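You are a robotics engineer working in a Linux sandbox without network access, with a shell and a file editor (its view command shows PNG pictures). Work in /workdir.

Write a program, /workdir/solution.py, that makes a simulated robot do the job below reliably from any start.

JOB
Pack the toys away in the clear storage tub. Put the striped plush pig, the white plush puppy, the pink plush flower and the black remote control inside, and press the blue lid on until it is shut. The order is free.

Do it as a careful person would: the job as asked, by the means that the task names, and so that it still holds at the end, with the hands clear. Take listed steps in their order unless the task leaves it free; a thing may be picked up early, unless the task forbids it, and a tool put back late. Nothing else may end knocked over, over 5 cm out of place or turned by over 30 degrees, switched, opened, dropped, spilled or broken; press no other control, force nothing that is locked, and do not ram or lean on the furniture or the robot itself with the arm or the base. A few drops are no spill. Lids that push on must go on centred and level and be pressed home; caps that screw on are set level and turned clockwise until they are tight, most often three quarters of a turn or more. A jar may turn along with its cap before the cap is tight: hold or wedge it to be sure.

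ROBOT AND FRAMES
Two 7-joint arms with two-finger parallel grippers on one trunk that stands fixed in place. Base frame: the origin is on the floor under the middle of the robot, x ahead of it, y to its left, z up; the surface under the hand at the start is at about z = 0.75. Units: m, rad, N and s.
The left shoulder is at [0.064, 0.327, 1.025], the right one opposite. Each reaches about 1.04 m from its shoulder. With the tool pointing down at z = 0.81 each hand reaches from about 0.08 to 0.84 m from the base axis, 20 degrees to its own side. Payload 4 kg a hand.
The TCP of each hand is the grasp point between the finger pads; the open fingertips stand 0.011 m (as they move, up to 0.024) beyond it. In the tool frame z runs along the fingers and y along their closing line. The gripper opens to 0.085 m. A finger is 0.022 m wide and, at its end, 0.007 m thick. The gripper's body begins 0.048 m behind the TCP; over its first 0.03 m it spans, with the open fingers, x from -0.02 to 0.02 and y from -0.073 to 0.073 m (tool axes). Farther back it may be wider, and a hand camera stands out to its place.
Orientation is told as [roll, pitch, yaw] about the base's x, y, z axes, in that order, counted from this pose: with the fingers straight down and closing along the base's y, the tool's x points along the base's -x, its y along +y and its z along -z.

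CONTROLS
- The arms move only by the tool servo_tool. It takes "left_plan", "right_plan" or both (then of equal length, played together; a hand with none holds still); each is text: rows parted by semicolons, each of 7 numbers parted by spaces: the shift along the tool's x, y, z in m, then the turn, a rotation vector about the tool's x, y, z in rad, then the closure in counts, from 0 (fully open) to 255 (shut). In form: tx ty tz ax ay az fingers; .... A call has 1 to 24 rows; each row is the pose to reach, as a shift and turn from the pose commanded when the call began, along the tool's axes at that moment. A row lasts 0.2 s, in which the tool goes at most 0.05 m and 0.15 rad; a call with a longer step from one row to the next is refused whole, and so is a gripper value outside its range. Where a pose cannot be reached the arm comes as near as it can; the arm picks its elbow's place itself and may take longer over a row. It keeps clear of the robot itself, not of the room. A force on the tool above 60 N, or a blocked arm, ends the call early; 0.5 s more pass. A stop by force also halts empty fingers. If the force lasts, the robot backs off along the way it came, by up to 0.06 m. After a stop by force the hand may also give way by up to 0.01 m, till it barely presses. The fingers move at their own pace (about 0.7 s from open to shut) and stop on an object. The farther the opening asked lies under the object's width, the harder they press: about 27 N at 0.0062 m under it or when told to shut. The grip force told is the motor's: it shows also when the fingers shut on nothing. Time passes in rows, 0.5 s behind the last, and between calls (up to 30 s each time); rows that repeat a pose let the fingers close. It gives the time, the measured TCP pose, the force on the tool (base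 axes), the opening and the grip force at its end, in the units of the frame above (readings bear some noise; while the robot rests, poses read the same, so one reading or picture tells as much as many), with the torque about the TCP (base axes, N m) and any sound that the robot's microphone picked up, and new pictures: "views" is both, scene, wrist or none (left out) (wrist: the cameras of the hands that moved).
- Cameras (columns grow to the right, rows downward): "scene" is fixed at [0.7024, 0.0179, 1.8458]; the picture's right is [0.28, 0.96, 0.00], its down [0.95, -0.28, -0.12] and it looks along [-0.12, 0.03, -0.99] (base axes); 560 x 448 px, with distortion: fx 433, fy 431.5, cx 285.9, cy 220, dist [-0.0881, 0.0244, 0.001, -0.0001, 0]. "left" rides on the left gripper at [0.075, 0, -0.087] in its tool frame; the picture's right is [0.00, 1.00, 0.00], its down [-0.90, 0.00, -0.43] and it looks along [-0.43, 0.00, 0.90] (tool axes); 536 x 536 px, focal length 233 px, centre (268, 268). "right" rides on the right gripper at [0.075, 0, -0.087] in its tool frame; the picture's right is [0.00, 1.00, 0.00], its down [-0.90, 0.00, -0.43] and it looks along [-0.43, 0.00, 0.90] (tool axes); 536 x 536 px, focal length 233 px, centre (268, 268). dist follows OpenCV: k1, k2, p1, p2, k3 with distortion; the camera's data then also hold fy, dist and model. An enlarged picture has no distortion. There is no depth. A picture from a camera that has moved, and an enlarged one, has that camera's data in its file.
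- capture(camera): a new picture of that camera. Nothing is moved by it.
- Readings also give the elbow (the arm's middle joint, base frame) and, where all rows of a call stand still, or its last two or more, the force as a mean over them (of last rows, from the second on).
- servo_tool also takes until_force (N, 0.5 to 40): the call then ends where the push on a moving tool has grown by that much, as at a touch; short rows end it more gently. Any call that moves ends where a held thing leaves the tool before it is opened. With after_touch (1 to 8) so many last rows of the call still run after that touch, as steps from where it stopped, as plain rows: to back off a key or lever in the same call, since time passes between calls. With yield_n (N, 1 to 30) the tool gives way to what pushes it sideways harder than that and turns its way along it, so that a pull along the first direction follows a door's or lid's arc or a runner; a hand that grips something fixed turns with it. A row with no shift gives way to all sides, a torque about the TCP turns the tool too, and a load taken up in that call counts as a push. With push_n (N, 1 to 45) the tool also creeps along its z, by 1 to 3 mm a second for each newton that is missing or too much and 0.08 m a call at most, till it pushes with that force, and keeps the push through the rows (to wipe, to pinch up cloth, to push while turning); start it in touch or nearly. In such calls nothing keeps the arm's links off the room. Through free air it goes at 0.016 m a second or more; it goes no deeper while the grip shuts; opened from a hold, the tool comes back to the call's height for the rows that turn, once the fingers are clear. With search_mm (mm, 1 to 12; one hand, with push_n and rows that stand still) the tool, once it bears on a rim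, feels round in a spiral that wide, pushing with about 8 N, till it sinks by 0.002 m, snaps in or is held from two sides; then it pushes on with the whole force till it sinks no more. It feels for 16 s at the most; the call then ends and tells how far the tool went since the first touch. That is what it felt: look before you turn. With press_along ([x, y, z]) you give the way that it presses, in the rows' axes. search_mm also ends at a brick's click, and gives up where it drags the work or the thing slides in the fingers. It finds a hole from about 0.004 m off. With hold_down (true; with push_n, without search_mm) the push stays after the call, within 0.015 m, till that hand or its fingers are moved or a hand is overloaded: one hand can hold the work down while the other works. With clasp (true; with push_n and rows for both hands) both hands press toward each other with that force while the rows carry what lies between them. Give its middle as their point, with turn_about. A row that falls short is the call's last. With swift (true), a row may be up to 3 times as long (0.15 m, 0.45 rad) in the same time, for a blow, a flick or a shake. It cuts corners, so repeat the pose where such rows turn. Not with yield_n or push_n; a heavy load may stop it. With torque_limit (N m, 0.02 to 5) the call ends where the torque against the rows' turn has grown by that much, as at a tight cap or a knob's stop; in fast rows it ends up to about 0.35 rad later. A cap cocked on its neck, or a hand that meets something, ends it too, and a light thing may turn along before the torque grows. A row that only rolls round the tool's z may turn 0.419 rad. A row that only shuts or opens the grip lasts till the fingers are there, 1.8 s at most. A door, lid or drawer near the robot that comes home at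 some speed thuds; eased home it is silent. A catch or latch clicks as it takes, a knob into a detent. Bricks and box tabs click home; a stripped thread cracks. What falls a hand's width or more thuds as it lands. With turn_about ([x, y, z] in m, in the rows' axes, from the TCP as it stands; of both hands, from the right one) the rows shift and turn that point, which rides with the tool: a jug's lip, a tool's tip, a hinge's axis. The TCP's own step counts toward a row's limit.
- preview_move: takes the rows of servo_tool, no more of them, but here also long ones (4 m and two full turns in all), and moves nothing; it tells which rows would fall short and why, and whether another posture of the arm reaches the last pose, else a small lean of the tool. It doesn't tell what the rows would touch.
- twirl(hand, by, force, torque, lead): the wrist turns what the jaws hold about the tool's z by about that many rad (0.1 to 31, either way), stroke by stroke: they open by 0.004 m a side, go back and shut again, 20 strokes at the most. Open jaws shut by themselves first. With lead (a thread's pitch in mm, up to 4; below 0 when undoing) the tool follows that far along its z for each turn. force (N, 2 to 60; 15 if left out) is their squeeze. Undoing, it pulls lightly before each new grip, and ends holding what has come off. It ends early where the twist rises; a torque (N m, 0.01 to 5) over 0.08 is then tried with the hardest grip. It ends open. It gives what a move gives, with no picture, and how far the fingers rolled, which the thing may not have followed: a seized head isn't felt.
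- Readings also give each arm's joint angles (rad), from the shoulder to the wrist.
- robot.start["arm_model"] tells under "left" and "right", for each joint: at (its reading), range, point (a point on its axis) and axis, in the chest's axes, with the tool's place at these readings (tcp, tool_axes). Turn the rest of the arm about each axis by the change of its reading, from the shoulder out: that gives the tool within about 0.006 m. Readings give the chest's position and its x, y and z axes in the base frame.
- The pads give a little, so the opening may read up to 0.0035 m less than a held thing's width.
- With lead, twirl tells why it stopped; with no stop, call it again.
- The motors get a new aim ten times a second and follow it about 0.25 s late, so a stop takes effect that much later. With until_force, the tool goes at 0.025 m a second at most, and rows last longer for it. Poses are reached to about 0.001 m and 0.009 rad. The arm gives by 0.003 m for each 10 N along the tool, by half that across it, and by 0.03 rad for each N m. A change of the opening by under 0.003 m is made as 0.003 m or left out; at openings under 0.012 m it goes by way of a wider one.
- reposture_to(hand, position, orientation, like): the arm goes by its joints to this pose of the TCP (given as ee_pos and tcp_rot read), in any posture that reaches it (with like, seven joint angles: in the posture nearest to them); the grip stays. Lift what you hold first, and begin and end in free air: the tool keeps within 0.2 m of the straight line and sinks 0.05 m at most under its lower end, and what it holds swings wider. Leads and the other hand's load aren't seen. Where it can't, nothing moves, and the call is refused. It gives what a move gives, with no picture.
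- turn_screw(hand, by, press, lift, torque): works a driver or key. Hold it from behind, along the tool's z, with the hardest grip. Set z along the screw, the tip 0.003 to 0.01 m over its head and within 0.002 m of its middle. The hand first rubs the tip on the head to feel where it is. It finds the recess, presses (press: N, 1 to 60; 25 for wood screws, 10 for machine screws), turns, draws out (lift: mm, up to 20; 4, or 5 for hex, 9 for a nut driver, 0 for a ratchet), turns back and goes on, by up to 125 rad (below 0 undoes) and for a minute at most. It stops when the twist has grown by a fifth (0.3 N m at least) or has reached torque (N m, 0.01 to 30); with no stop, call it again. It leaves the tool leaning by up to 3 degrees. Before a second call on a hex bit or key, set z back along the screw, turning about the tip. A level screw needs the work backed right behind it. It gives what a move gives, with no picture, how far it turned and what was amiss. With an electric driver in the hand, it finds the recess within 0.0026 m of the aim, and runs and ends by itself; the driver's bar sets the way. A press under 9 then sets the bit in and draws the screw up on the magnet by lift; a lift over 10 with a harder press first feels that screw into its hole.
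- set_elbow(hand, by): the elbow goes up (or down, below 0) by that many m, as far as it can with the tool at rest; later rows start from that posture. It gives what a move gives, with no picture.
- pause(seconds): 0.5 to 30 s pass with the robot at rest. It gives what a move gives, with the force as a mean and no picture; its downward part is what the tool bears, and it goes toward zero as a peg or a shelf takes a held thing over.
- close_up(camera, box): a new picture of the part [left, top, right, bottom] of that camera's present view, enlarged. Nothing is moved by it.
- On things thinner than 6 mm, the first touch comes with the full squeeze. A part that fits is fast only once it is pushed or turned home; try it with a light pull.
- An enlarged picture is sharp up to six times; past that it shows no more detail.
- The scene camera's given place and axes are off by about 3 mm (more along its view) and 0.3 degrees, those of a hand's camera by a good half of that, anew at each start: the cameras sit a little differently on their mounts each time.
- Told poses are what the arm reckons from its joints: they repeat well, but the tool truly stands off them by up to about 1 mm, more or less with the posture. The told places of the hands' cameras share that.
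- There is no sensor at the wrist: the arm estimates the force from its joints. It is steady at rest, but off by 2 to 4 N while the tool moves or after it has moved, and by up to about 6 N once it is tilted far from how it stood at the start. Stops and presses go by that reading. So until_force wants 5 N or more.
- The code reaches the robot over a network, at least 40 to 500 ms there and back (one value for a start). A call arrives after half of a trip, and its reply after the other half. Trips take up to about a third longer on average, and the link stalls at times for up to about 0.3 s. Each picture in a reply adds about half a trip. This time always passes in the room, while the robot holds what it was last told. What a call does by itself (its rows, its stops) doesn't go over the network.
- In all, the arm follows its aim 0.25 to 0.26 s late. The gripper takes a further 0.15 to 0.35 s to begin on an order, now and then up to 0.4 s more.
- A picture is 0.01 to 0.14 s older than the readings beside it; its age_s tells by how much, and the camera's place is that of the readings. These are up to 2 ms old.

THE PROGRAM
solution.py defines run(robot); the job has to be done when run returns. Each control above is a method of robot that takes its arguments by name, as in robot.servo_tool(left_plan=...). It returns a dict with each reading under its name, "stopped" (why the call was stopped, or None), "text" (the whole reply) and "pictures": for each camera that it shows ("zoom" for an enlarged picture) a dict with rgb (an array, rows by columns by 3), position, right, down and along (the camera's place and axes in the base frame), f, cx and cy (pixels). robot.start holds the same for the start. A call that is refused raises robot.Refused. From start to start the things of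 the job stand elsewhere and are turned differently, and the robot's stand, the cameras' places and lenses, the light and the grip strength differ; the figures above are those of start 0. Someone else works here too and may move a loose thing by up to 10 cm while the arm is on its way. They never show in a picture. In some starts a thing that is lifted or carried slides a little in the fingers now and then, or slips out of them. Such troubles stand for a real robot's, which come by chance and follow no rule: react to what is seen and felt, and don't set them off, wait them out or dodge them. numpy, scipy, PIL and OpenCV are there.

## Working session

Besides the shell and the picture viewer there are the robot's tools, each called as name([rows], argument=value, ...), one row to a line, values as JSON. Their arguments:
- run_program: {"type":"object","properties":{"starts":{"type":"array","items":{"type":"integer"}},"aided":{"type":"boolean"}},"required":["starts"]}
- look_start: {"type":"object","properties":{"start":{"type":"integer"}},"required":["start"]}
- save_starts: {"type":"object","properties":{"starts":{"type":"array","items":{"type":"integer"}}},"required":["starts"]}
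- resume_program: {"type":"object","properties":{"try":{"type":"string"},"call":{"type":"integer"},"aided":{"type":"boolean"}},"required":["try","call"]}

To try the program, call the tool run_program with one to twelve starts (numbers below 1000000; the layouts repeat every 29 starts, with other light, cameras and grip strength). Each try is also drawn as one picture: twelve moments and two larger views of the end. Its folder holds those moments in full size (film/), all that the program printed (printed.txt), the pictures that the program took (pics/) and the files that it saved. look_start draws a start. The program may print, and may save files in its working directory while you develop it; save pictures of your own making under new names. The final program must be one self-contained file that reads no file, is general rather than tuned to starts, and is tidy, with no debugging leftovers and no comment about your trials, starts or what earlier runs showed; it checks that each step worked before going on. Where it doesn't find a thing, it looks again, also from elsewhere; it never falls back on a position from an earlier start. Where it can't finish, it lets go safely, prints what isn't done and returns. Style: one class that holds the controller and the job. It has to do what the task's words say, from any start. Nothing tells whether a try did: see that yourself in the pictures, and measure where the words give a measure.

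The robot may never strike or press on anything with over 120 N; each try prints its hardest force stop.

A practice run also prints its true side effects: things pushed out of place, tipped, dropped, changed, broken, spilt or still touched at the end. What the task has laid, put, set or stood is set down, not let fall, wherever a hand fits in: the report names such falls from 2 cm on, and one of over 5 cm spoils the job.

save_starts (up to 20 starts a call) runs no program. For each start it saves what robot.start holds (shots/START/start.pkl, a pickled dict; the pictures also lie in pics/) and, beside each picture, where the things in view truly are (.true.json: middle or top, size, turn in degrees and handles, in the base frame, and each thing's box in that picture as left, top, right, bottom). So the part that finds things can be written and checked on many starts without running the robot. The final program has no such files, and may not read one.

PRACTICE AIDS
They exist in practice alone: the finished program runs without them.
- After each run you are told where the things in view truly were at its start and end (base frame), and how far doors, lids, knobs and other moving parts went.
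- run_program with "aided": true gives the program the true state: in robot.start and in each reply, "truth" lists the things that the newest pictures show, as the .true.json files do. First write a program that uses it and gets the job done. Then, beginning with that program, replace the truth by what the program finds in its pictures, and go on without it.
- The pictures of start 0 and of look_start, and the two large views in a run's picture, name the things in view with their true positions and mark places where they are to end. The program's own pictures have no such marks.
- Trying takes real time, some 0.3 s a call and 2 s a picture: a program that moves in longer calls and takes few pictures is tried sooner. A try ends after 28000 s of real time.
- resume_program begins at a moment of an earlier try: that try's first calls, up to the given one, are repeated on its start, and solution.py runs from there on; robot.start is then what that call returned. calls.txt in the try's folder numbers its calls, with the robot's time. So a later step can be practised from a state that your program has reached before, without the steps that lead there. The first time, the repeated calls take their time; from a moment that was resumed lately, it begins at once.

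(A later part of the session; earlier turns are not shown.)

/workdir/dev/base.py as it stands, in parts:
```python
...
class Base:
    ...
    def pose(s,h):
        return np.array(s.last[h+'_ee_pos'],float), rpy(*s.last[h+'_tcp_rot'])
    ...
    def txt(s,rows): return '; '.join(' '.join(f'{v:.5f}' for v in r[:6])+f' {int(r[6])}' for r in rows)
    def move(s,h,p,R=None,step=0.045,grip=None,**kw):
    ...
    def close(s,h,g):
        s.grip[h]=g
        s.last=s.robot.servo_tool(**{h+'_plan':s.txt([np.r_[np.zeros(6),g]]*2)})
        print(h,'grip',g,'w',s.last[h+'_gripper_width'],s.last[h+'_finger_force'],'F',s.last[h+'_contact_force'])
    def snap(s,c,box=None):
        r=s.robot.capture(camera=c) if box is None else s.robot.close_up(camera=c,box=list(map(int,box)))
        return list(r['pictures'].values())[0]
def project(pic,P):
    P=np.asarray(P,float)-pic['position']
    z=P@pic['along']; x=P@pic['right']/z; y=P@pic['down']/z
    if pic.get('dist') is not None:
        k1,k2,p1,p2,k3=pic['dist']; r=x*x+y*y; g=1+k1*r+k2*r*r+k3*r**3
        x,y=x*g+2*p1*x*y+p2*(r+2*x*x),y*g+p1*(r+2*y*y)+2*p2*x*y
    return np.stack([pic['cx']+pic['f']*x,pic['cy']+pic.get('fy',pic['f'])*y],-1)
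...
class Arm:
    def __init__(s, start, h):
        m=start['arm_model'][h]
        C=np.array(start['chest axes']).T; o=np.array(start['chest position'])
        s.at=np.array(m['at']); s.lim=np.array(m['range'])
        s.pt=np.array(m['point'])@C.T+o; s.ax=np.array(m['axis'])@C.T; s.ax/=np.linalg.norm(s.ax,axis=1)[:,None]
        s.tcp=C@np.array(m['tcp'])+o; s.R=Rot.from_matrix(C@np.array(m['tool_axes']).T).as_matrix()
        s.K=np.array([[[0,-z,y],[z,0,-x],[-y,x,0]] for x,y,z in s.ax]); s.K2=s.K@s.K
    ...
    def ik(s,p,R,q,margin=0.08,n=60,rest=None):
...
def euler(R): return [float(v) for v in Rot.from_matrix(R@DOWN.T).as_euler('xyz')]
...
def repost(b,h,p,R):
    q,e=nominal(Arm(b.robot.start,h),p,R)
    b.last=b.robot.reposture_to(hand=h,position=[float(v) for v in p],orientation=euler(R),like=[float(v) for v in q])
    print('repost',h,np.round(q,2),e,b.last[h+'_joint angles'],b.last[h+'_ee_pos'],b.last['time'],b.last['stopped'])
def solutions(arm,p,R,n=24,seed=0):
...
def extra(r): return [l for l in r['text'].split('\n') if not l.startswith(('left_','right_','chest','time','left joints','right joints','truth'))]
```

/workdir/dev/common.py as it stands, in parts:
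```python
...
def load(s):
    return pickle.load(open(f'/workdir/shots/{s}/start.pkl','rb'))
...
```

View /workdir/v/sc0.png

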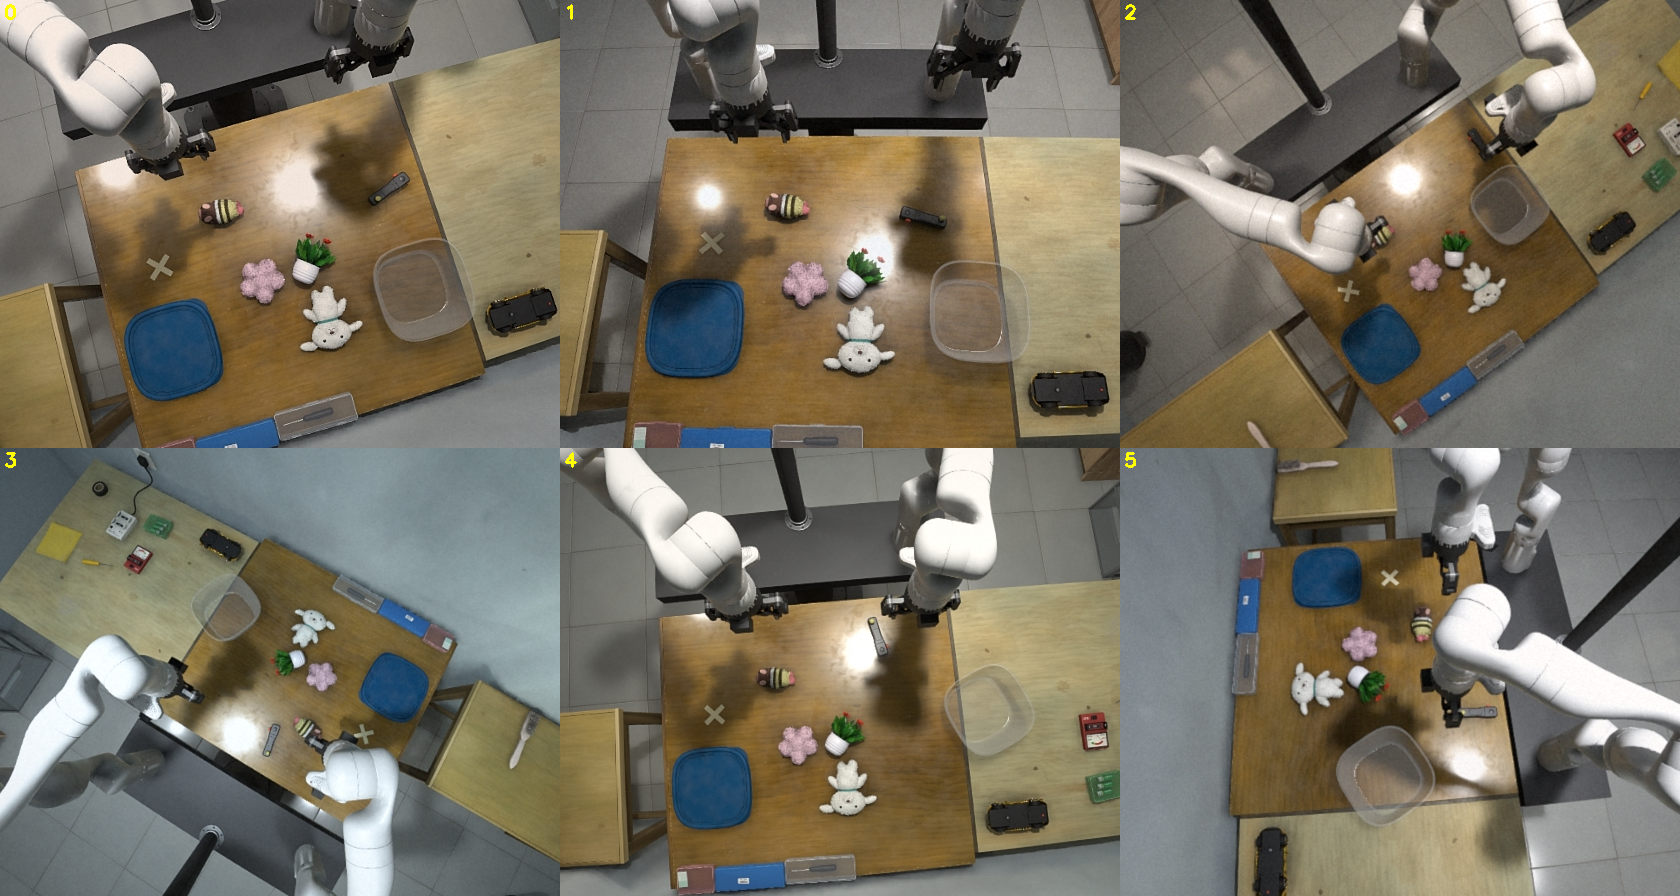

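```bash
cd /workdir/dev; cat > m.py <<'E'
def tool(h,t=0,r=0):
    return Rot.from_euler('ZXY',[h,r,-t]).as_matrix()@np.diag([1.,-1,-1])
def wrap(a,per=2*np.pi): return (a+per/2)%per-per/2
def tipdrop(R,w):
    e=0.0238-0.0128*(w/0.085)**2.5
    return max(-(R@[x,y,e])[2] for x in(-.011,.011) for y in(-w/2-.007,w/2+.007))
def T(r,name):
    for t in r['truth']:
        if t['name']==name and 'centre' in t: return t
def post(arm,p,R):
    az=np.arctan2(p[1]-arm.pt[0][1],p[0]-arm.pt[0][0]); rel=wrap(np.arctan2(R[1,0],R[0,0])-az)
    q0=np.array([az*arm.ax[0][2],0.6,0,1.2,0,1.2,-rel])
    return arm.ik(np.array(p,float),R,q0)
class B2(Base):
    def __init__(s,robot):
        super().__init__(robot)
        import os
        st=robot.start if 'arm_model' in robot.start else pickle.load(open('/workdir/shots/%d/start.pkl'%START,'rb'))
        s.arm={h:Arm(st,h) for h in('left','right')}
    def swing(s,h,p,R):
        q,e=post(s.arm[h],p,R)
        s.last=s.robot.reposture_to(hand=h,position=[float(v) for v in p],orientation=euler(R),like=[float(v) for v in q])
        print('swing',h,np.round(q,2),'%.4f'%e,s.last[h+'_joint angles'],s.last[h+'_ee_pos'],s.last['time'],extra(s.last))
    def look(s,c,half=70):
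        p=s.sc; h,w=p['rgb'].shape[:2]; u=np.clip(project(p,c),half,[w-half,h-half])
        r=s.robot.close_up(camera='scene',box=[int(v) for v in(u[0]-half,u[1]-half,u[0]+half,u[1]+half)])
        for t in r['truth']:
            if t['name'] in('drive stick','light button'): print('    ',t['name'],t['now'],t['centre'])
            elif 'centre' in t: print('    ',t['name'],t['centre'],t.get('top_z'),t.get('yaw'),t.get('tilt'),t.get('foot_top_z'))
        return r
    def pick(s,c,h,t,r=0,g0=0,g1=255,w=0.015):
        R=tool(h,t,r); g=np.r_[c[:2],0.75+0.002+tipdrop(R,w)]
        s.swing('left',g+[0,0,0.15]-np.r_[R[:2,2]*0.05,0],R)
        s.move('left',g-R[:,2]*0.06,R,grip=g0)
        s.move('left',g,R,step=0.015)
        s.close('left',g1)
        s.move('left',g+[0,0,0.2]-np.r_[R[:2,2]*0.08,0],R,step=0.03)
        return g[2]-0.75
    def put(s,c,z,h,t,r,g1,force=5):
        R=tool(h,t,r); g=np.r_[c[:2],z]
        s.swing('left',np.r_[g[:2]-R[:2,2]*0.05,0.97],R)
        s.move('left',np.r_[g[:2],0.90],R)
        s.move('left',g,R,step=0.012,until_force=force)
        s.snap('left')
        s.close('left',g1)
        p=s.pose('left')[0]
        s.move('left',p-R[:,2]*0.05,R,step=0.015)
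        s.move('left',np.r_[g[:2]-R[:2,2]*0.15,0.98],R,step=0.03)
E
cat > mk.sh <<'E'
#!/bin/bash
cat /workdir/dev/base.py /workdir/dev/m.py "$1" > /workdir/solution.py
E
cat > e11.py <<'E'
START=2
def run(robot):
    b=B2(robot)
    b.swing('right',[0.2,-0.65,1.1],tool(-1.2))
    b.swing('left',[0.2,0.7,1.1],tool(1.2))
    r=robot.capture(camera='scene'); b.sc=r['pictures']['scene']
    tub=T(r,'storage tub'); c=np.array(tub['centre']); az=np.arctan2(c[1]-0.335,c[0]-0.06)
    a=az+wrap(np.radians(tub['yaw'])-az,np.pi/2); U=np.array([np.cos(a),np.sin(a),0]); V=np.array([-U[1],U[0],0])
    b.look(c)
    rem=T(r,'remote control'); p=np.array(rem['centre']); az=np.arctan2(p[1]-0.335,p[0]-0.06)
    h=az+wrap(np.radians(rem['yaw'])-az,np.pi)
    z=b.pick(p,h,0.3,g0=60,w=0.032)
    b.put(c-0.04*V,0.753+z+0.002,a,0.3,-0.2,130)
    b.look(c)
    p=np.array(T(r,'plush flower')['centre']); az=np.arctan2(p[1]-0.335,p[0]-0.06)
    z=b.pick(p,az,0.3)
    b.put(c+0.022*V,0.753+z+0.008,a,0.3,0.15,20)
    b.look(c)
    p=np.array(T(r,'striped plush pig')['centre'])
    z=b.pick(p,np.radians(-105),0.2)
    b.put(c+0.06*V-0.03*U,0.753+z+0.036,a,0.3,0.2,60)
    b.look(c)
    p=np.array(T(r,'plush puppy')['centre'])+[-0.03,0,0]
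    z=b.pick(p,0,0.4)
    b.put(c-0.01*V-0.015*U,0.753+z+0.045,a,0.5,0,60)
    b.swing('left',[0.2,0.7,1.1],tool(1.2))
    b.look(c)
E
./mk.sh e11.py; python - <<'E'
import sys; sys.path.insert(0,'/workdir/dev')
exec(open('/workdir/solution.py').read())
st=pickle.load(open('/workdir/shots/2/start.pkl','rb'))
for h in('left','right'):
    a=Arm(st,h)
    for hd in(-1,0,1): print(h,hd,np.round(post(a,[0.5,a.pt[0][1],0.9],tool(hd,0.3))[0],2))
print(tool(0,0.3,-0.2)[:,2])
E
```

```text
left -1 [-0.33  0.42 -0.18  1.91 -0.31  0.72  1.39]
left 0 [-0.02  0.32 -0.02  2.06  0.01  0.46 -0.01]
left 1 [ 0.31  0.41  0.16  1.92  0.32  0.73 -1.4 ]
right -1 [ 0.66  0.46  0.64  1.93 -0.01  0.69 -1.08]
right 0 [-0.02  0.32 -0.01  2.06  0.01  0.46 -0.01]
right 1 [-0.68  0.51 -0.67  1.89  0.07  0.69  1.04]
[ 0.29552021 -0.18979606 -0.93629336]
```

```bash
cd /workdir/dev; sed -i 's/0,1.2,-rel\])/0,1.2,rel*arm.ax[0][2]])/' m.py; ./mk.sh e11.py
```

```text
(no output)
```

run_program(starts=[2], aided=true)

```text
start 2: the program ran to its end; ended at 145 s after 57 calls; force stops 0; side effects: none; picture: runs/020_start2/film.png
truly, at the start (base frame, m): remote control middle [0.396, 0.365, 0.761], turned -2.0 degrees; storage tub top [0.612, 0.297, 0.753], turned 93.0 degrees; striped plush pig middle [0.45, -0.104, 0.776]; storage tub middle [0.612, 0.297, 0.802], turned 93.0 degrees; plush puppy middle [0.79, 0.081, 0.768]; plush flower middle [0.642, -0.049, 0.768]; drive stick middle [0.44, 0.367, 0.787], turned to -0.0 degrees (shut 0.0, open 25.0); light button middle [0.359, 0.348, 0.764], slid to -0.0 (shut 0.0, open 0.003); artificial plant middle [0.633, 0.084, 0.781], turned -129.0 degrees
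truly, at the end (base frame, m): remote control middle [0.609, 0.264, 0.764], turned 2.0 degrees; storage tub top [0.606, 0.311, 0.753], turned 92.0 degrees; striped plush pig middle [0.575, 0.366, 0.779]; storage tub middle [0.606, 0.311, 0.802], turned 92.0 degrees; plush puppy middle [0.636, 0.308, 0.78]; plush flower middle [0.669, -0.021, 0.768]
truly, parts that move: drive stick turns from 0 (shut) to 25 (open) degrees: -0 at the start, -0.3 to 0.1 on the way, -0.2 at the end; light button slides from 0 (shut) to 3 (open) mm: -0 at the start, -0 to -0 on the way, -0 at the end; front wheels turns from 0 (shut) to 360 (open) degrees: 6 at the start, 6 to 6 on the way, 6 at the end; rear wheels turns from 0 (shut) to 360 (open) degrees: 0 at the start, 0 to 0 on the way, 0 at the end; clear pencil case lid turns from 0 (shut) to 115 (open) degrees: -0 at the start, -0 to -0 on the way, -0 at the end; blue pencil case lid turns from 0 (shut) to 115 (open) degrees: -0 at the start, -0 to -0 on the way, -0 at the end
 at [0.5784 0.3553 0.8162] ang err 0.004 F [0.3, -0.2, 0.1] w 0.0133 t 104.5 []
left grip 60 w 0.0651 0.0 F [-0.4, -1.4, 1.0]
left to [0.564  0.3449 0.8634] at [0.5639 0.3454 0.864 ] ang err 0.005 F [-1.7, 0.0, 0.4] w 0.0651 t 109.2 []
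left to [0.5361 0.3246 0.98  ] at [0.5368 0.3241 0.9793] ang err 0.007 F [-1.6, -0.2, -0.2] w 0.0651 t 111.2 []
     remote control [0.609, 0.264, 0.764] None 2.0 0 [0.753, 0.776]
     striped plush pig [0.575, 0.366, 0.779] 0.807 None None None
     storage tub [0.606, 0.311, 0.802] None 92.0 0 [0.75, 0.854]
     plush puppy [0.79, 0.081, 0.768] 0.794 None None None
     plush flower [0.669, -0.021, 0.768] 0.786 None None None
     drive stick 0.0 [0.653, 0.27, 0.79]
     light button -0.0 [0.574, 0.245, 0.767]
     artificial plant [0.633, 0.084, 0.781] None -129.0 88 [0.727, 0.834]
     front wheels [0.9, 0.496, 0.781] None None None None
swing left [ 0.45  0.84  0.09  1.04  0.12  0.9  -0.46] 0.0000 [0.45, 0.84, 0.072, 1.03, 0.134, 0.913, -0.475] [0.7405, 0.0804, 0.9281] 115.0 []
left to [0.7366 0.081  0.8333] at [0.7367 0.0814 0.8335] ang err 0.002 F [-0.5, 0.7, -0.9] w 0.085 t 116.8 []
left to [0.76   0.081  0.7781] at [0.7601 0.0805 0.778 ] ang err 0.002 F [-0.1, -1.1, 1.1] w 0.085 t 118.7 []
left grip 255 w 0.0125 35.6 F [0.0, 1.2, 3.2]
left to [0.7288 0.081  0.9781] at [0.7287 0.081  0.9754] ang err 0.003 F [0.1, 0.7, -0.9] w 0.0121 t 124.6 []
swing left [ 0.2   0.28  0.08  1.93  0.16  0.44 -0.31] 0.0000 [0.216, 0.279, 0.093, 1.93, 0.154, 0.445, -0.307] [0.5736, 0.285, 0.9703] 128.1 []
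left to [0.5975 0.2862 0.9   ] at [0.5968 0.2863 0.8991] ang err 0.003 F [-0.9, 0.5, -0.3] w 0.0121 t 129.5 []
left to [0.5975 0.2862 0.8261] at [0.5975 0.2859 0.8261] ang err 0.002 F [0.0, -0.5, 0.7] w 0.0121 t 133.5 []
left grip 60 w 0.0651 0.1 F [-0.9, 0.1, 1.2]
left to [0.5742 0.2846 0.8704] at [0.5739 0.2841 0.8706] ang err 0.005 F [-1.1, 1.4, 0.2] w 0.0651 t 138.1 []
left to [0.5257 0.2825 0.98  ] at [0.5255 0.2829 0.9801] ang err 0.003 F [1.6, 0.4, 1.0] w 0.0651 t 139.8 []
swing left [-1.22  0.2  -0.01  1.46  0.    1.48  0.01] 0.0000 [-1.182, 0.192, 0.044, 1.466, -0.01, 1.478, 0.021] [0.1994, 0.7, 1.1005] 144.6 []
     remote control [0.609, 0.264, 0.764] None 2.0 0 [0.753, 0.776]
     striped plush pig [0.575, 0.366, 0.779] 0.807 None None None
     storage tub [0.606, 0.311, 0.802] None 92.0 0 [0.75, 0.854]
     plush puppy [0.636, 0.308, 0.78] 0.812 None None None
     plush flower [0.669, -0.021, 0.768] 0.786 None None None
```

```bash
cd /workdir; grep -v '^     ' runs/020_start2/printed.txt | cut -c1-220 | head -48; ls runs/020_start2/pics/*.png; cat dev/mont.py; python dev/mont.py a 4 450 runs/020_start2/pics/*[mt].png
```

```text
swing right [-1.17  0.09 -0.01  1.59  0.    1.46 -0.04] 0.0001 [-1.079, 0.087, 0.094, 1.593, -0.01, 1.464, -0.026] [0.2003, -0.6498, 1.1001] 8.1 []
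swing left [-1.22  0.2  -0.01  1.46  0.    1.48  0.01] 0.0000 [-1.182, 0.195, 0.038, 1.463, -0.007, 1.482, 0.019] [0.1999, 0.7003, 1.1002] 17.3 []
swing left [-0.22  0.03 -0.05  2.33 -0.13  0.49  0.31] 0.0001 [-0.405, 0.033, -0.237, 2.328, -0.108, 0.489, 0.29] [0.3807, 0.3653, 0.9266] 22.6 []
left to [0.3783 0.3656 0.8342] at [0.3783 0.3661 0.8347] ang err 0.003 F [-0.5, -0.1, 1.1] w 0.0651 t 24.1 []
left to [0.396  0.365  0.7769] at [0.3961 0.3644 0.7763] ang err 0.001 F [-0.9, 0.2, -0.1] w 0.0651 t 26.1 []
left grip 255 w 0.0308 36.0 F [-1.1, 1.0, 1.0]
left to [0.3724 0.3658 0.9769] at [0.3724 0.3656 0.9773] ang err 0.004 F [0.4, 1.1, -2.8] w 0.0308 t 30.6 []
swing left [-0.06  0.42 -0.12  1.66 -0.17  0.76 -0.02] 0.0001 [-0.065, 0.421, -0.122, 1.651, -0.162, 0.761, -0.024] [0.5991, 0.2653, 0.9692] 33.2 []
left to [0.6141 0.2571 0.9   ] at [0.614  0.2567 0.9012] ang err 0.005 F [0.9, 0.8, -0.5] w 0.0308 t 34.5 []
left to [0.6141 0.2571 0.7819] at [0.6138 0.2587 0.7823] ang err 0.005 F [1.1, 2.7, 2.4] w 0.0308 t 40.5 ['stopped in row 10 (left hand): the force on the tool changed by as much as was asked; the ']
left grip 130 w 0.0417 0.1 F [1.2, -0.5, 0.2]
left to [0.5994 0.2669 0.8293] at [0.5994 0.2671 0.8293] ang err 0.008 F [0.7, 0.7, -0.4] w 0.0417 t 45.0 []
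left to [0.5683 0.2832 0.98  ] at [0.5675 0.2834 0.9802] ang err 0.005 F [-0.1, -0.3, -1.3] w 0.0417 t 47.3 []
swing left [ 0.57  0.77  0.    1.14 -0.01  0.93  0.01] 0.0001 [0.565, 0.766, -0.019, 1.145, 0.016, 0.929, 0.0] [0.6299, -0.0408, 0.9275] 50.8 []
left to [ 0.6272 -0.0392  0.8351] at [ 0.6266 -0.0397  0.835 ] ang err 0.001 F [-0.5, -0.9, 0.2] w 0.085 t 52.9 []
left to [ 0.642  -0.049   0.7778] at [ 0.6421 -0.049   0.7789] ang err 0.001 F [-1.0, 0.3, 2.3] w 0.085 t 54.7 []
left grip 255 w 0.0035 6.4 F [-2.3, 0.8, 12.7]
left to [ 0.6223 -0.036   0.9778] at [ 0.6344 -0.0427  0.8612] ang err 0.003 F [0.5, -0.4, 2.0] w 0.0 t 62.2 ['stopped in row 4 (left hand): the held thing left the tool; the commanded pose is now the ']
swing left [ 0.22  0.42  0.11  1.63  0.21  0.83 -0.28] 0.0000 [0.216, 0.424, 0.101, 1.628, 0.206, 0.831, -0.279] [0.596, 0.3113, 0.9698] 64.5 []
left to [0.6108 0.319  0.9   ] at [0.6114 0.3191 0.9   ] ang err 0.003 F [-1.8, 0.7, 1.4] w 0.0 t 65.9 []
left to [0.6108 0.319  0.7888] at [0.6116 0.3188 0.7893] ang err 0.003 F [-0.7, 0.3, 0.3] w 0.0 t 71.3 []
left grip 20 w 0.0792 0.1 F [-0.8, -0.4, 1.2]
left to [0.5969 0.3106 0.8365] at [0.597  0.3117 0.837 ] ang err 0.003 F [-1.6, 0.1, -0.6] w 0.0792 t 76.2 []
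left to [0.5677 0.2953 0.98  ] at [0.5667 0.2952 0.9803] ang err 0.004 F [0.0, -0.2, -0.5] w 0.0792 t 78.1 []
swing left [ 0.68  0.67 -0.08  1.32 -0.14  1.07  1.15] 0.0002 [0.682, 0.67, -0.08, 1.312, -0.147, 1.075, 1.155] [0.4526, -0.0943, 0.9273] 84.2 []
left to [ 0.4531 -0.0925  0.8362] at [ 0.4534 -0.0928  0.8362] ang err 0.003 F [-0.9, 1.4, 0.8] w 0.085 t 85.7 []
left to [ 0.45   -0.104   0.7773] at [ 0.4497 -0.1039  0.7764] ang err 0.002 F [-0.5, 0.0, 0.7] w 0.085 t 87.7 []
left grip 255 w 0.0137 35.2 F [0.2, -0.1, 3.0]
left to [ 0.4541 -0.0886  0.9773] at [ 0.4537 -0.0882  0.9763] ang err 0.003 F [0.1, -0.2, -0.7] w 0.0133 t 93.5 []
swing left [ 0.21  0.36  0.13  1.75  0.27  0.78 -0.28] 0.0000 [0.213, 0.356, 0.131, 1.749, 0.276, 0.782, -0.286] [0.5645, 0.3445, 0.9702] 98.8 []
left to [0.5789 0.3553 0.9   ] at [0.5793 0.3557 0.8995] ang err 0.009 F [0.5, 0.9, -0.2] w 0.0133 t 100.2 []
left to [0.5789 0.3553 0.8163] at [0.5784 0.3553 0.8162] ang err 0.004 F [0.3, -0.2, 0.1] w 0.0133 t 104.5 []
left grip 60 w 0.0651 0.0 F [-0.4, -1.4, 1.0]
left to [0.564  0.3449 0.8634] at [0.5639 0.3454 0.864 ] ang err 0.005 F [-1.7, 0.0, 0.4] w 0.0651 t 109.2 []
left to [0.5361 0.3246 0.98  ] at [0.5368 0.3241 0.9793] ang err 0.007 F [-1.6, -0.2, -0.2] w 0.0651 t 111.2 []
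swing left [ 0.45  0.84  0.09  1.04  0.12  0.9  -0.46] 0.0000 [0.45, 0.84, 0.072, 1.03, 0.134, 0.913, -0.475] [0.7405, 0.0804, 0.9281] 115.0 []
left to [0.7366 0.081  0.8333] at [0.7367 0.0814 0.8335] ang err 0.002 F [-0.5, 0.7, -0.9] w 0.085 t 116.8 []
left to [0.76   0.081  0.7781] at [0.7601 0.0805 0.778 ] ang err 0.002 F [-0.1, -1.1, 1.1] w 0.085 t 118.7 []
left grip 255 w 0.0125 35.6 F [0.0, 1.2, 3.2]
left to [0.7288 0.081  0.9781] at [0.7287 0.081  0.9754] ang err 0.003 F [0.1, 0.7, -0.9] w 0.0121 t 124.6 []
swing left [ 0.2   0.28  0.08  1.93  0.16  0.44 -0.31] 0.0000 [0.216, 0.279, 0.093, 1.93, 0.154, 0.445, -0.307] [0.5736, 0.285, 0.9703] 128.1 []
left to [0.5975 0.2862 0.9   ] at [0.5968 0.2863 0.8991] ang err 0.003 F [-0.9, 0.5, -0.3] w 0.0121 t 129.5 []
left to [0.5975 0.2862 0.8261] at [0.5975 0.2859 0.8261] ang err 0.002 F [0.0, -0.5, 0.7] w 0.0121 t 133.5 []
left grip 60 w 0.0651 0.1 F [-0.9, 0.1, 1.2]
left to [0.5742 0.2846 0.8704] at [0.5739 0.2841 0.8706] ang err 0.005 F [-1.1, 1.4, 0.2] w 0.0651 t 138.1 []
left to [0.5257 0.2825 0.98  ] at [0.5255 0.2829 0.9801] ang err 0.003 F [1.6, 0.4, 1.0] w 0.0651 t 139.8 []
swing left [-1.22  0.2  -0.01  1.46  0.    1.48  0.01] 0.0000 [-1.182, 0.192, 0.044, 1.466, -0.01, 1.478, 0.021] [0.1994, 0.7, 1.1005] 144.6 []
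runs/020_start2/pics/000_left.png
runs/020_start2/pics/000_right.png
runs/020_start2/pics/000_scene.png
runs/020_start2/pics/005_scene.png
runs/020_start2/pics/006_zoom.png
runs/020_start2/pics/018_left.png
runs/020_start2/pics/023_zoom.png
runs/020_start2/pics/036_left.png
runs/020_start2/pics/041_zoom.png
runs/020_start2/pics/054_left.png
runs/020_start2/pics/059_zoom.png
runs/020_start2/pics/070_left.png
runs/020_start2/pics/077_zoom.png
import sys; sys.path.insert(0,'/workdir/dev')
from common import *
out=sys.argv[1]; cols=int(sys.argv[2]); size=int(sys.argv[3]); fs=sys.argv[4:]
ims=[]
for f in fs:
    i=cv2.imread(f)[...,::-1]; k=size/max(i.shape[:2]); ims.append(cv2.resize(i,None,fx=k,fy=k,interpolation=cv2.INTER_AREA if k<1 else cv2.INTER_CUBIC))
montage(ims,cols,out,[f.split('/')[-1][:-4] for f in fs])Traceback (most recent call last):
  File "/workdir/dev/mont.py", line 7, in <module>
    montage(ims,cols,out,[f.split('/')[-1][:-4] for f in fs])
    ~~~~~~~^^^^^^^^^^^^^^^^^^^^^^^^^^^^^^^^^^^^^^^^^^^^^^^^^^
  File "/workdir/dev/common.py", line 20, in montage
    cv2.imwrite(path,M[...,::-1])
    ~~~~~~~~~~~^^^^^^^^^^^^^^^^^^
cv2.error: OpenCV(4.12.0) /io/opencv/modules/imgcodecs/src/loadsave.cpp:1051: error: (-2:Unspecified error) could not find a writer for the specified extension in function 'imwrite_'
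```

View /workdir/v/a.png

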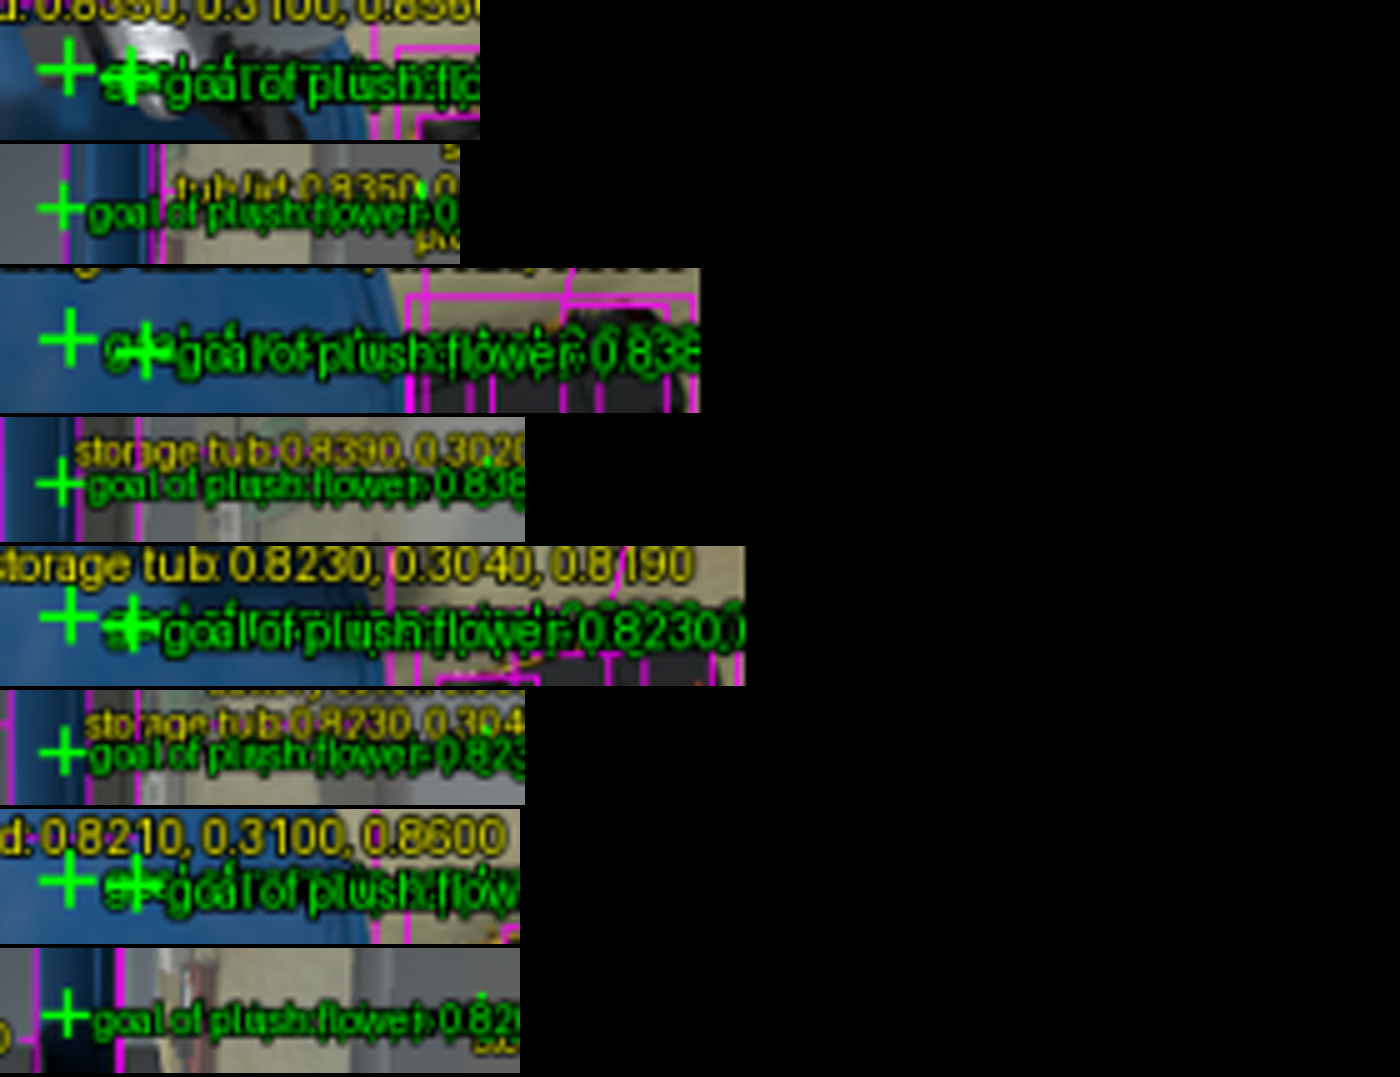

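```bash
cd /workdir; python dev/mont.py v/a.png 4 400 runs/020_start2/pics/0{06,18,23,36,41,54,59,70,77}*.png runs/020_start2/pics/005_scene.png
```

```text
(no output)
```

View /workdir/v/a.png

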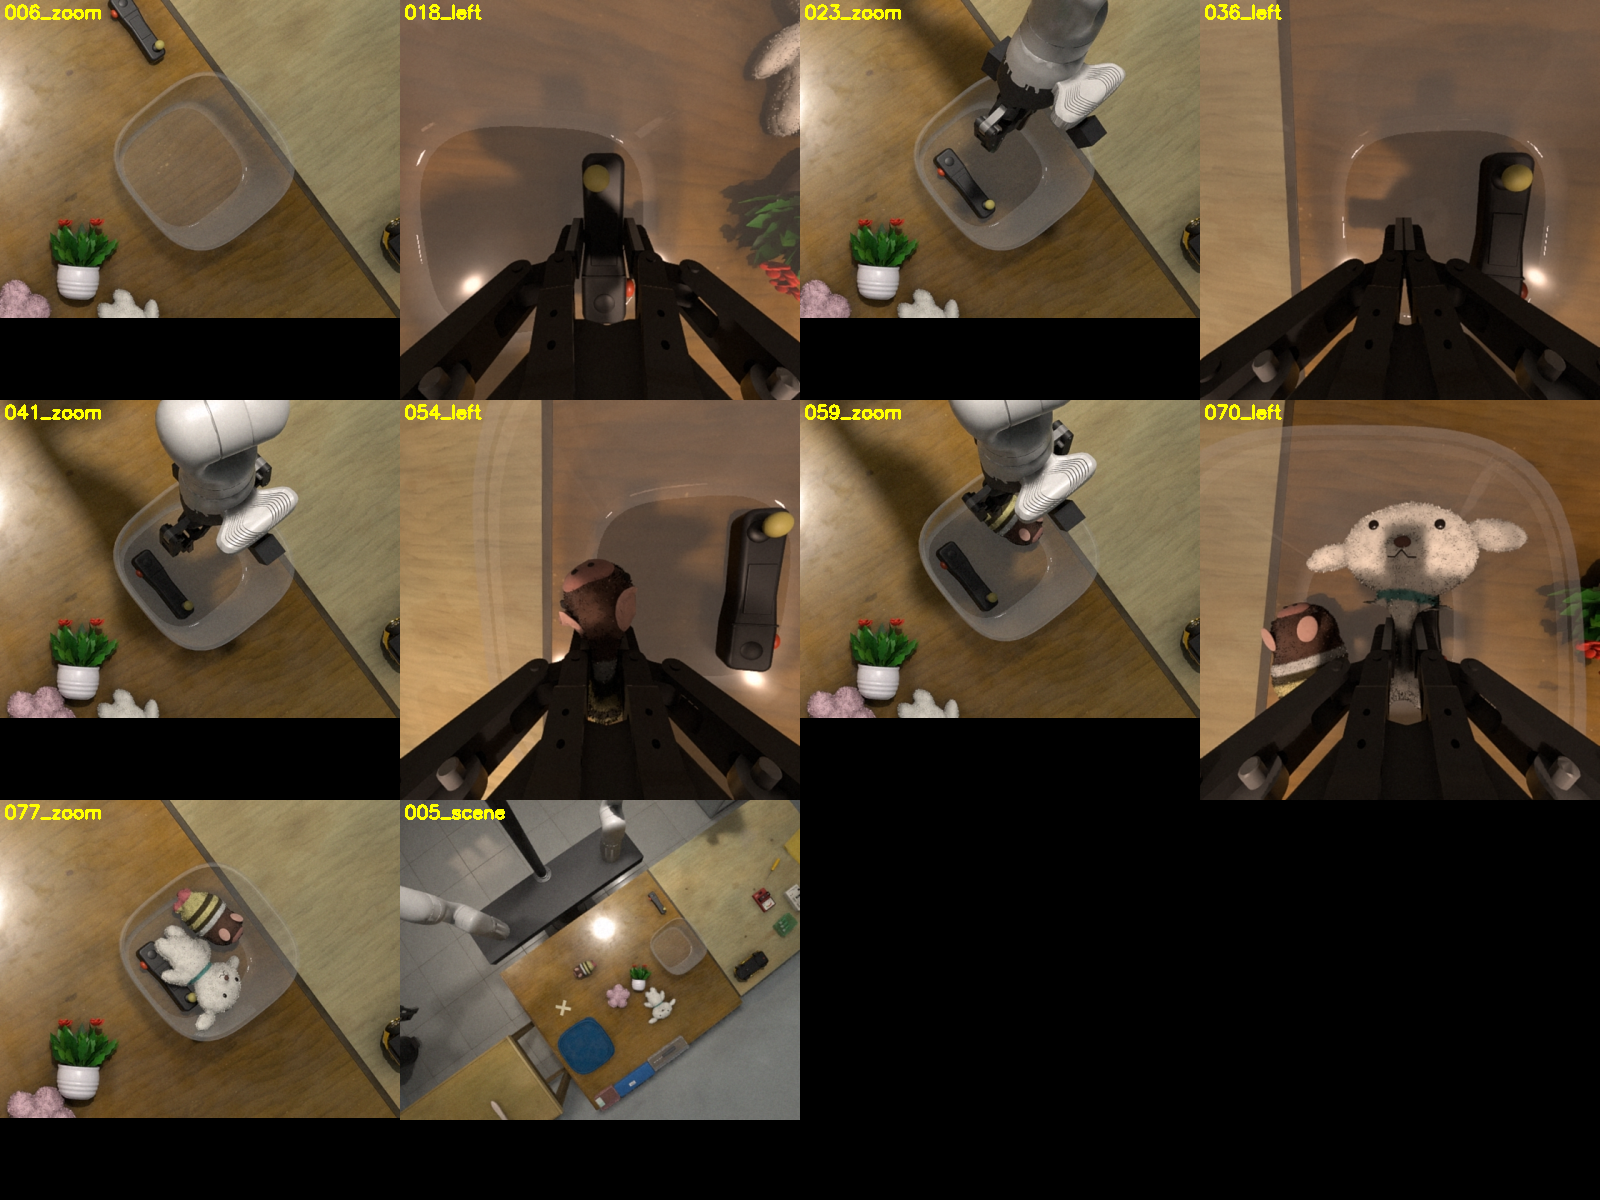

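```bash
cd /workdir; ls runs/019_start0/pics/*.png | tr '\n' ' '; python dev/mont.py v/a.png 3 520 $(ls runs/019_start0/pics/*.png | sed -n '13,20p')
```

```text
runs/019_start0/pics/000_left.png runs/019_start0/pics/000_right.png runs/019_start0/pics/000_scene.png runs/019_start0/pics/006_scene.png runs/019_start0/pics/007_zoom.png runs/019_start0/pics/008_left.png runs/019_start0/pics/009_zoom.png runs/019_start0/pics/013_left.png runs/019_start0/pics/019_left.png runs/019_start0/pics/021_left.png runs/019_start0/pics/022_scene.png runs/019_start0/pics/027_scene.png runs/019_start0/pics/029_scene.png runs/019_start0/pics/030_zoom.png runs/019_start0/pics/031_left.png runs/019_start0/pics/032_zoom.png runs/019_start0/pics/036_left.png runs/019_start0/pics/042_left.png runs/019_start0/pics/044_left.png runs/019_start0/pics/045_scene.png runs/019_start0/pics/050_scene.png runs/019_start0/pics/053_scene.png runs/019_start0/pics/054_zoom.png runs/019_start0/pics/055_left.png runs/019_start0/pics/056_zoom.png runs/019_start0/pics/060_left.png runs/019_start0/pics/066_left.png runs/019_start0/pics/068_left.png runs/019_start0/pics/069_scene.png runs/019_start0/pics/074_scene.png 
```

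View /workdir/v/a.png

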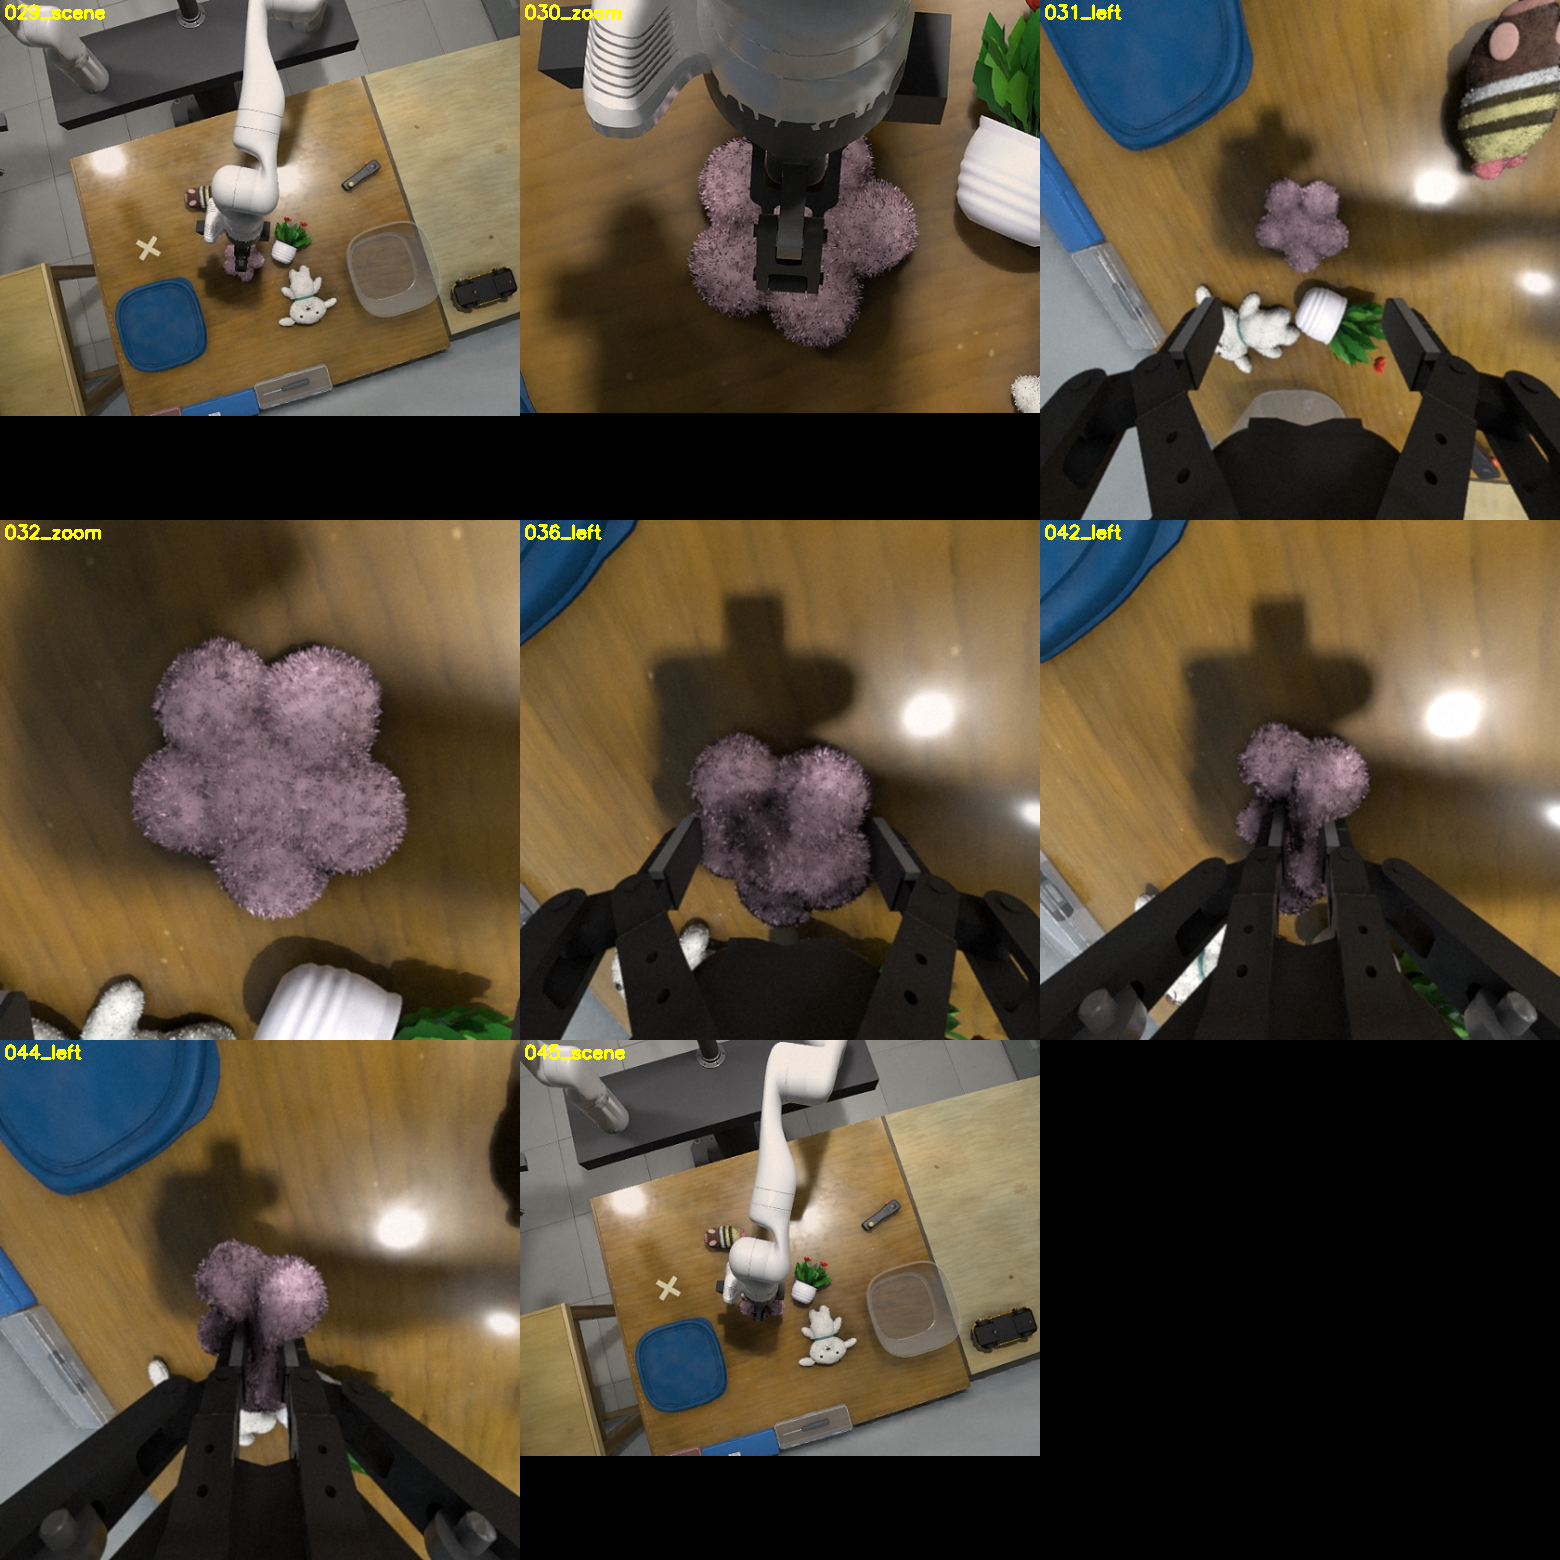

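```bash
cd /workdir/dev; python - <<'E'
s=open('m.py').read()
a=s.index("    def pick("); b=s.index("    def put(")
s=s[:a]+'''    def pick(s,c,h,t,r=0,w0=0.085,w=0.015):
        R=tool(h,t,r); g=np.r_[c[:2],0.75+0.003+tipdrop(R,w0)]
        s.swing('left',g+[0,0,0.15]-np.r_[R[:2,2]*0.05,0],R)
        s.move('left',g-R[:,2]*0.06,R,grip=cnt(w0))
        s.move('left',g,R,step=0.015)
        s.snap('left')
        rows=[];k=cnt(w0);up=0
        for ww in (0.072,0.055,w):
            if ww>=w0: continue
            up=tipdrop(R,ww)-tipdrop(R,w0); d=R.T@[0,0,up]
            rows.append(np.r_[d,0,0,0,k]); k=cnt(ww) if ww>w else 255; rows.append(np.r_[d,0,0,0,k])
        s.last=s.robot.servo_tool(left_plan=s.txt(rows)); s.grip['left']=255
        print('closed',s.last['left_gripper_width'],s.last['left_finger_force'],s.last['left_contact_force'],s.last['left_ee_pos'],s.last['time'])
        z=s.pose('left')[0][2]
        s.move('left',g+[0,0,0.2]-np.r_[R[:2,2]*0.08,0],R,step=0.03)
        s.snap('left')
        return z-0.75
'''+s[b:]
s="def cnt(w): return int(np.interp(w,[0,0.018,0.028,0.0417,0.0651,0.0792,0.085],[255,200,170,130,60,20,0]))\n"+s
open('m.py','w').write(s)
E
cat > e11.py <<'E'
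START=2
def run(robot):
    b=B2(robot)
    b.swing('right',[0.2,-0.65,1.1],tool(-1.2))
    b.swing('left',[0.2,0.7,1.1],tool(1.2))
    r=robot.capture(camera='scene'); b.sc=r['pictures']['scene']
    tub=T(r,'storage tub'); c=np.array(tub['centre']); az=np.arctan2(c[1]-0.335,c[0]-0.06)
    a=az+wrap(np.radians(tub['yaw'])-az,np.pi/2); U=np.array([np.cos(a),np.sin(a),0]); V=np.array([-U[1],U[0],0])
    rem=T(r,'remote control'); p=np.array(rem['centre']); az=np.arctan2(p[1]-0.335,p[0]-0.06)
    h=az+wrap(np.radians(rem['yaw'])-az,np.pi)
    z=b.pick(p,h,0.3,w0=0.065,w=0.032)
    b.put(c-0.037*V,0.753+z+0.002,a,0.3,-0.2,130)
    b.look(c)
    h=np.radians(-38)
    p=np.array(T(r,'plush flower')['centre'])+0.012*np.array([np.cos(h),np.sin(h),0])
    z=b.pick(p,h,0.3)
    b.put(c+0.02*V+0.012*U,0.753+z+0.008,a,0.3,0.15,20)
    b.look(c)
    p=np.array(T(r,'striped plush pig')['centre'])
    z=b.pick(p,np.radians(-105),0.2)
    b.put(c+0.048*V-0.025*U,0.753+z+0.034,a,0.3,0.25,70)
    b.look(c)
    p=np.array(T(r,'plush puppy')['centre'])+[-0.03,0,0]
    z=b.pick(p,0,0.4)
    b.put(c-0.02*V-0.02*U,0.753+z+0.04,a,0.5,0,70)
    b.swing('left',[0.2,0.7,1.1],tool(1.2))
    b.look(c)
E
./mk.sh e11.py
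```

```text
(no output)
```

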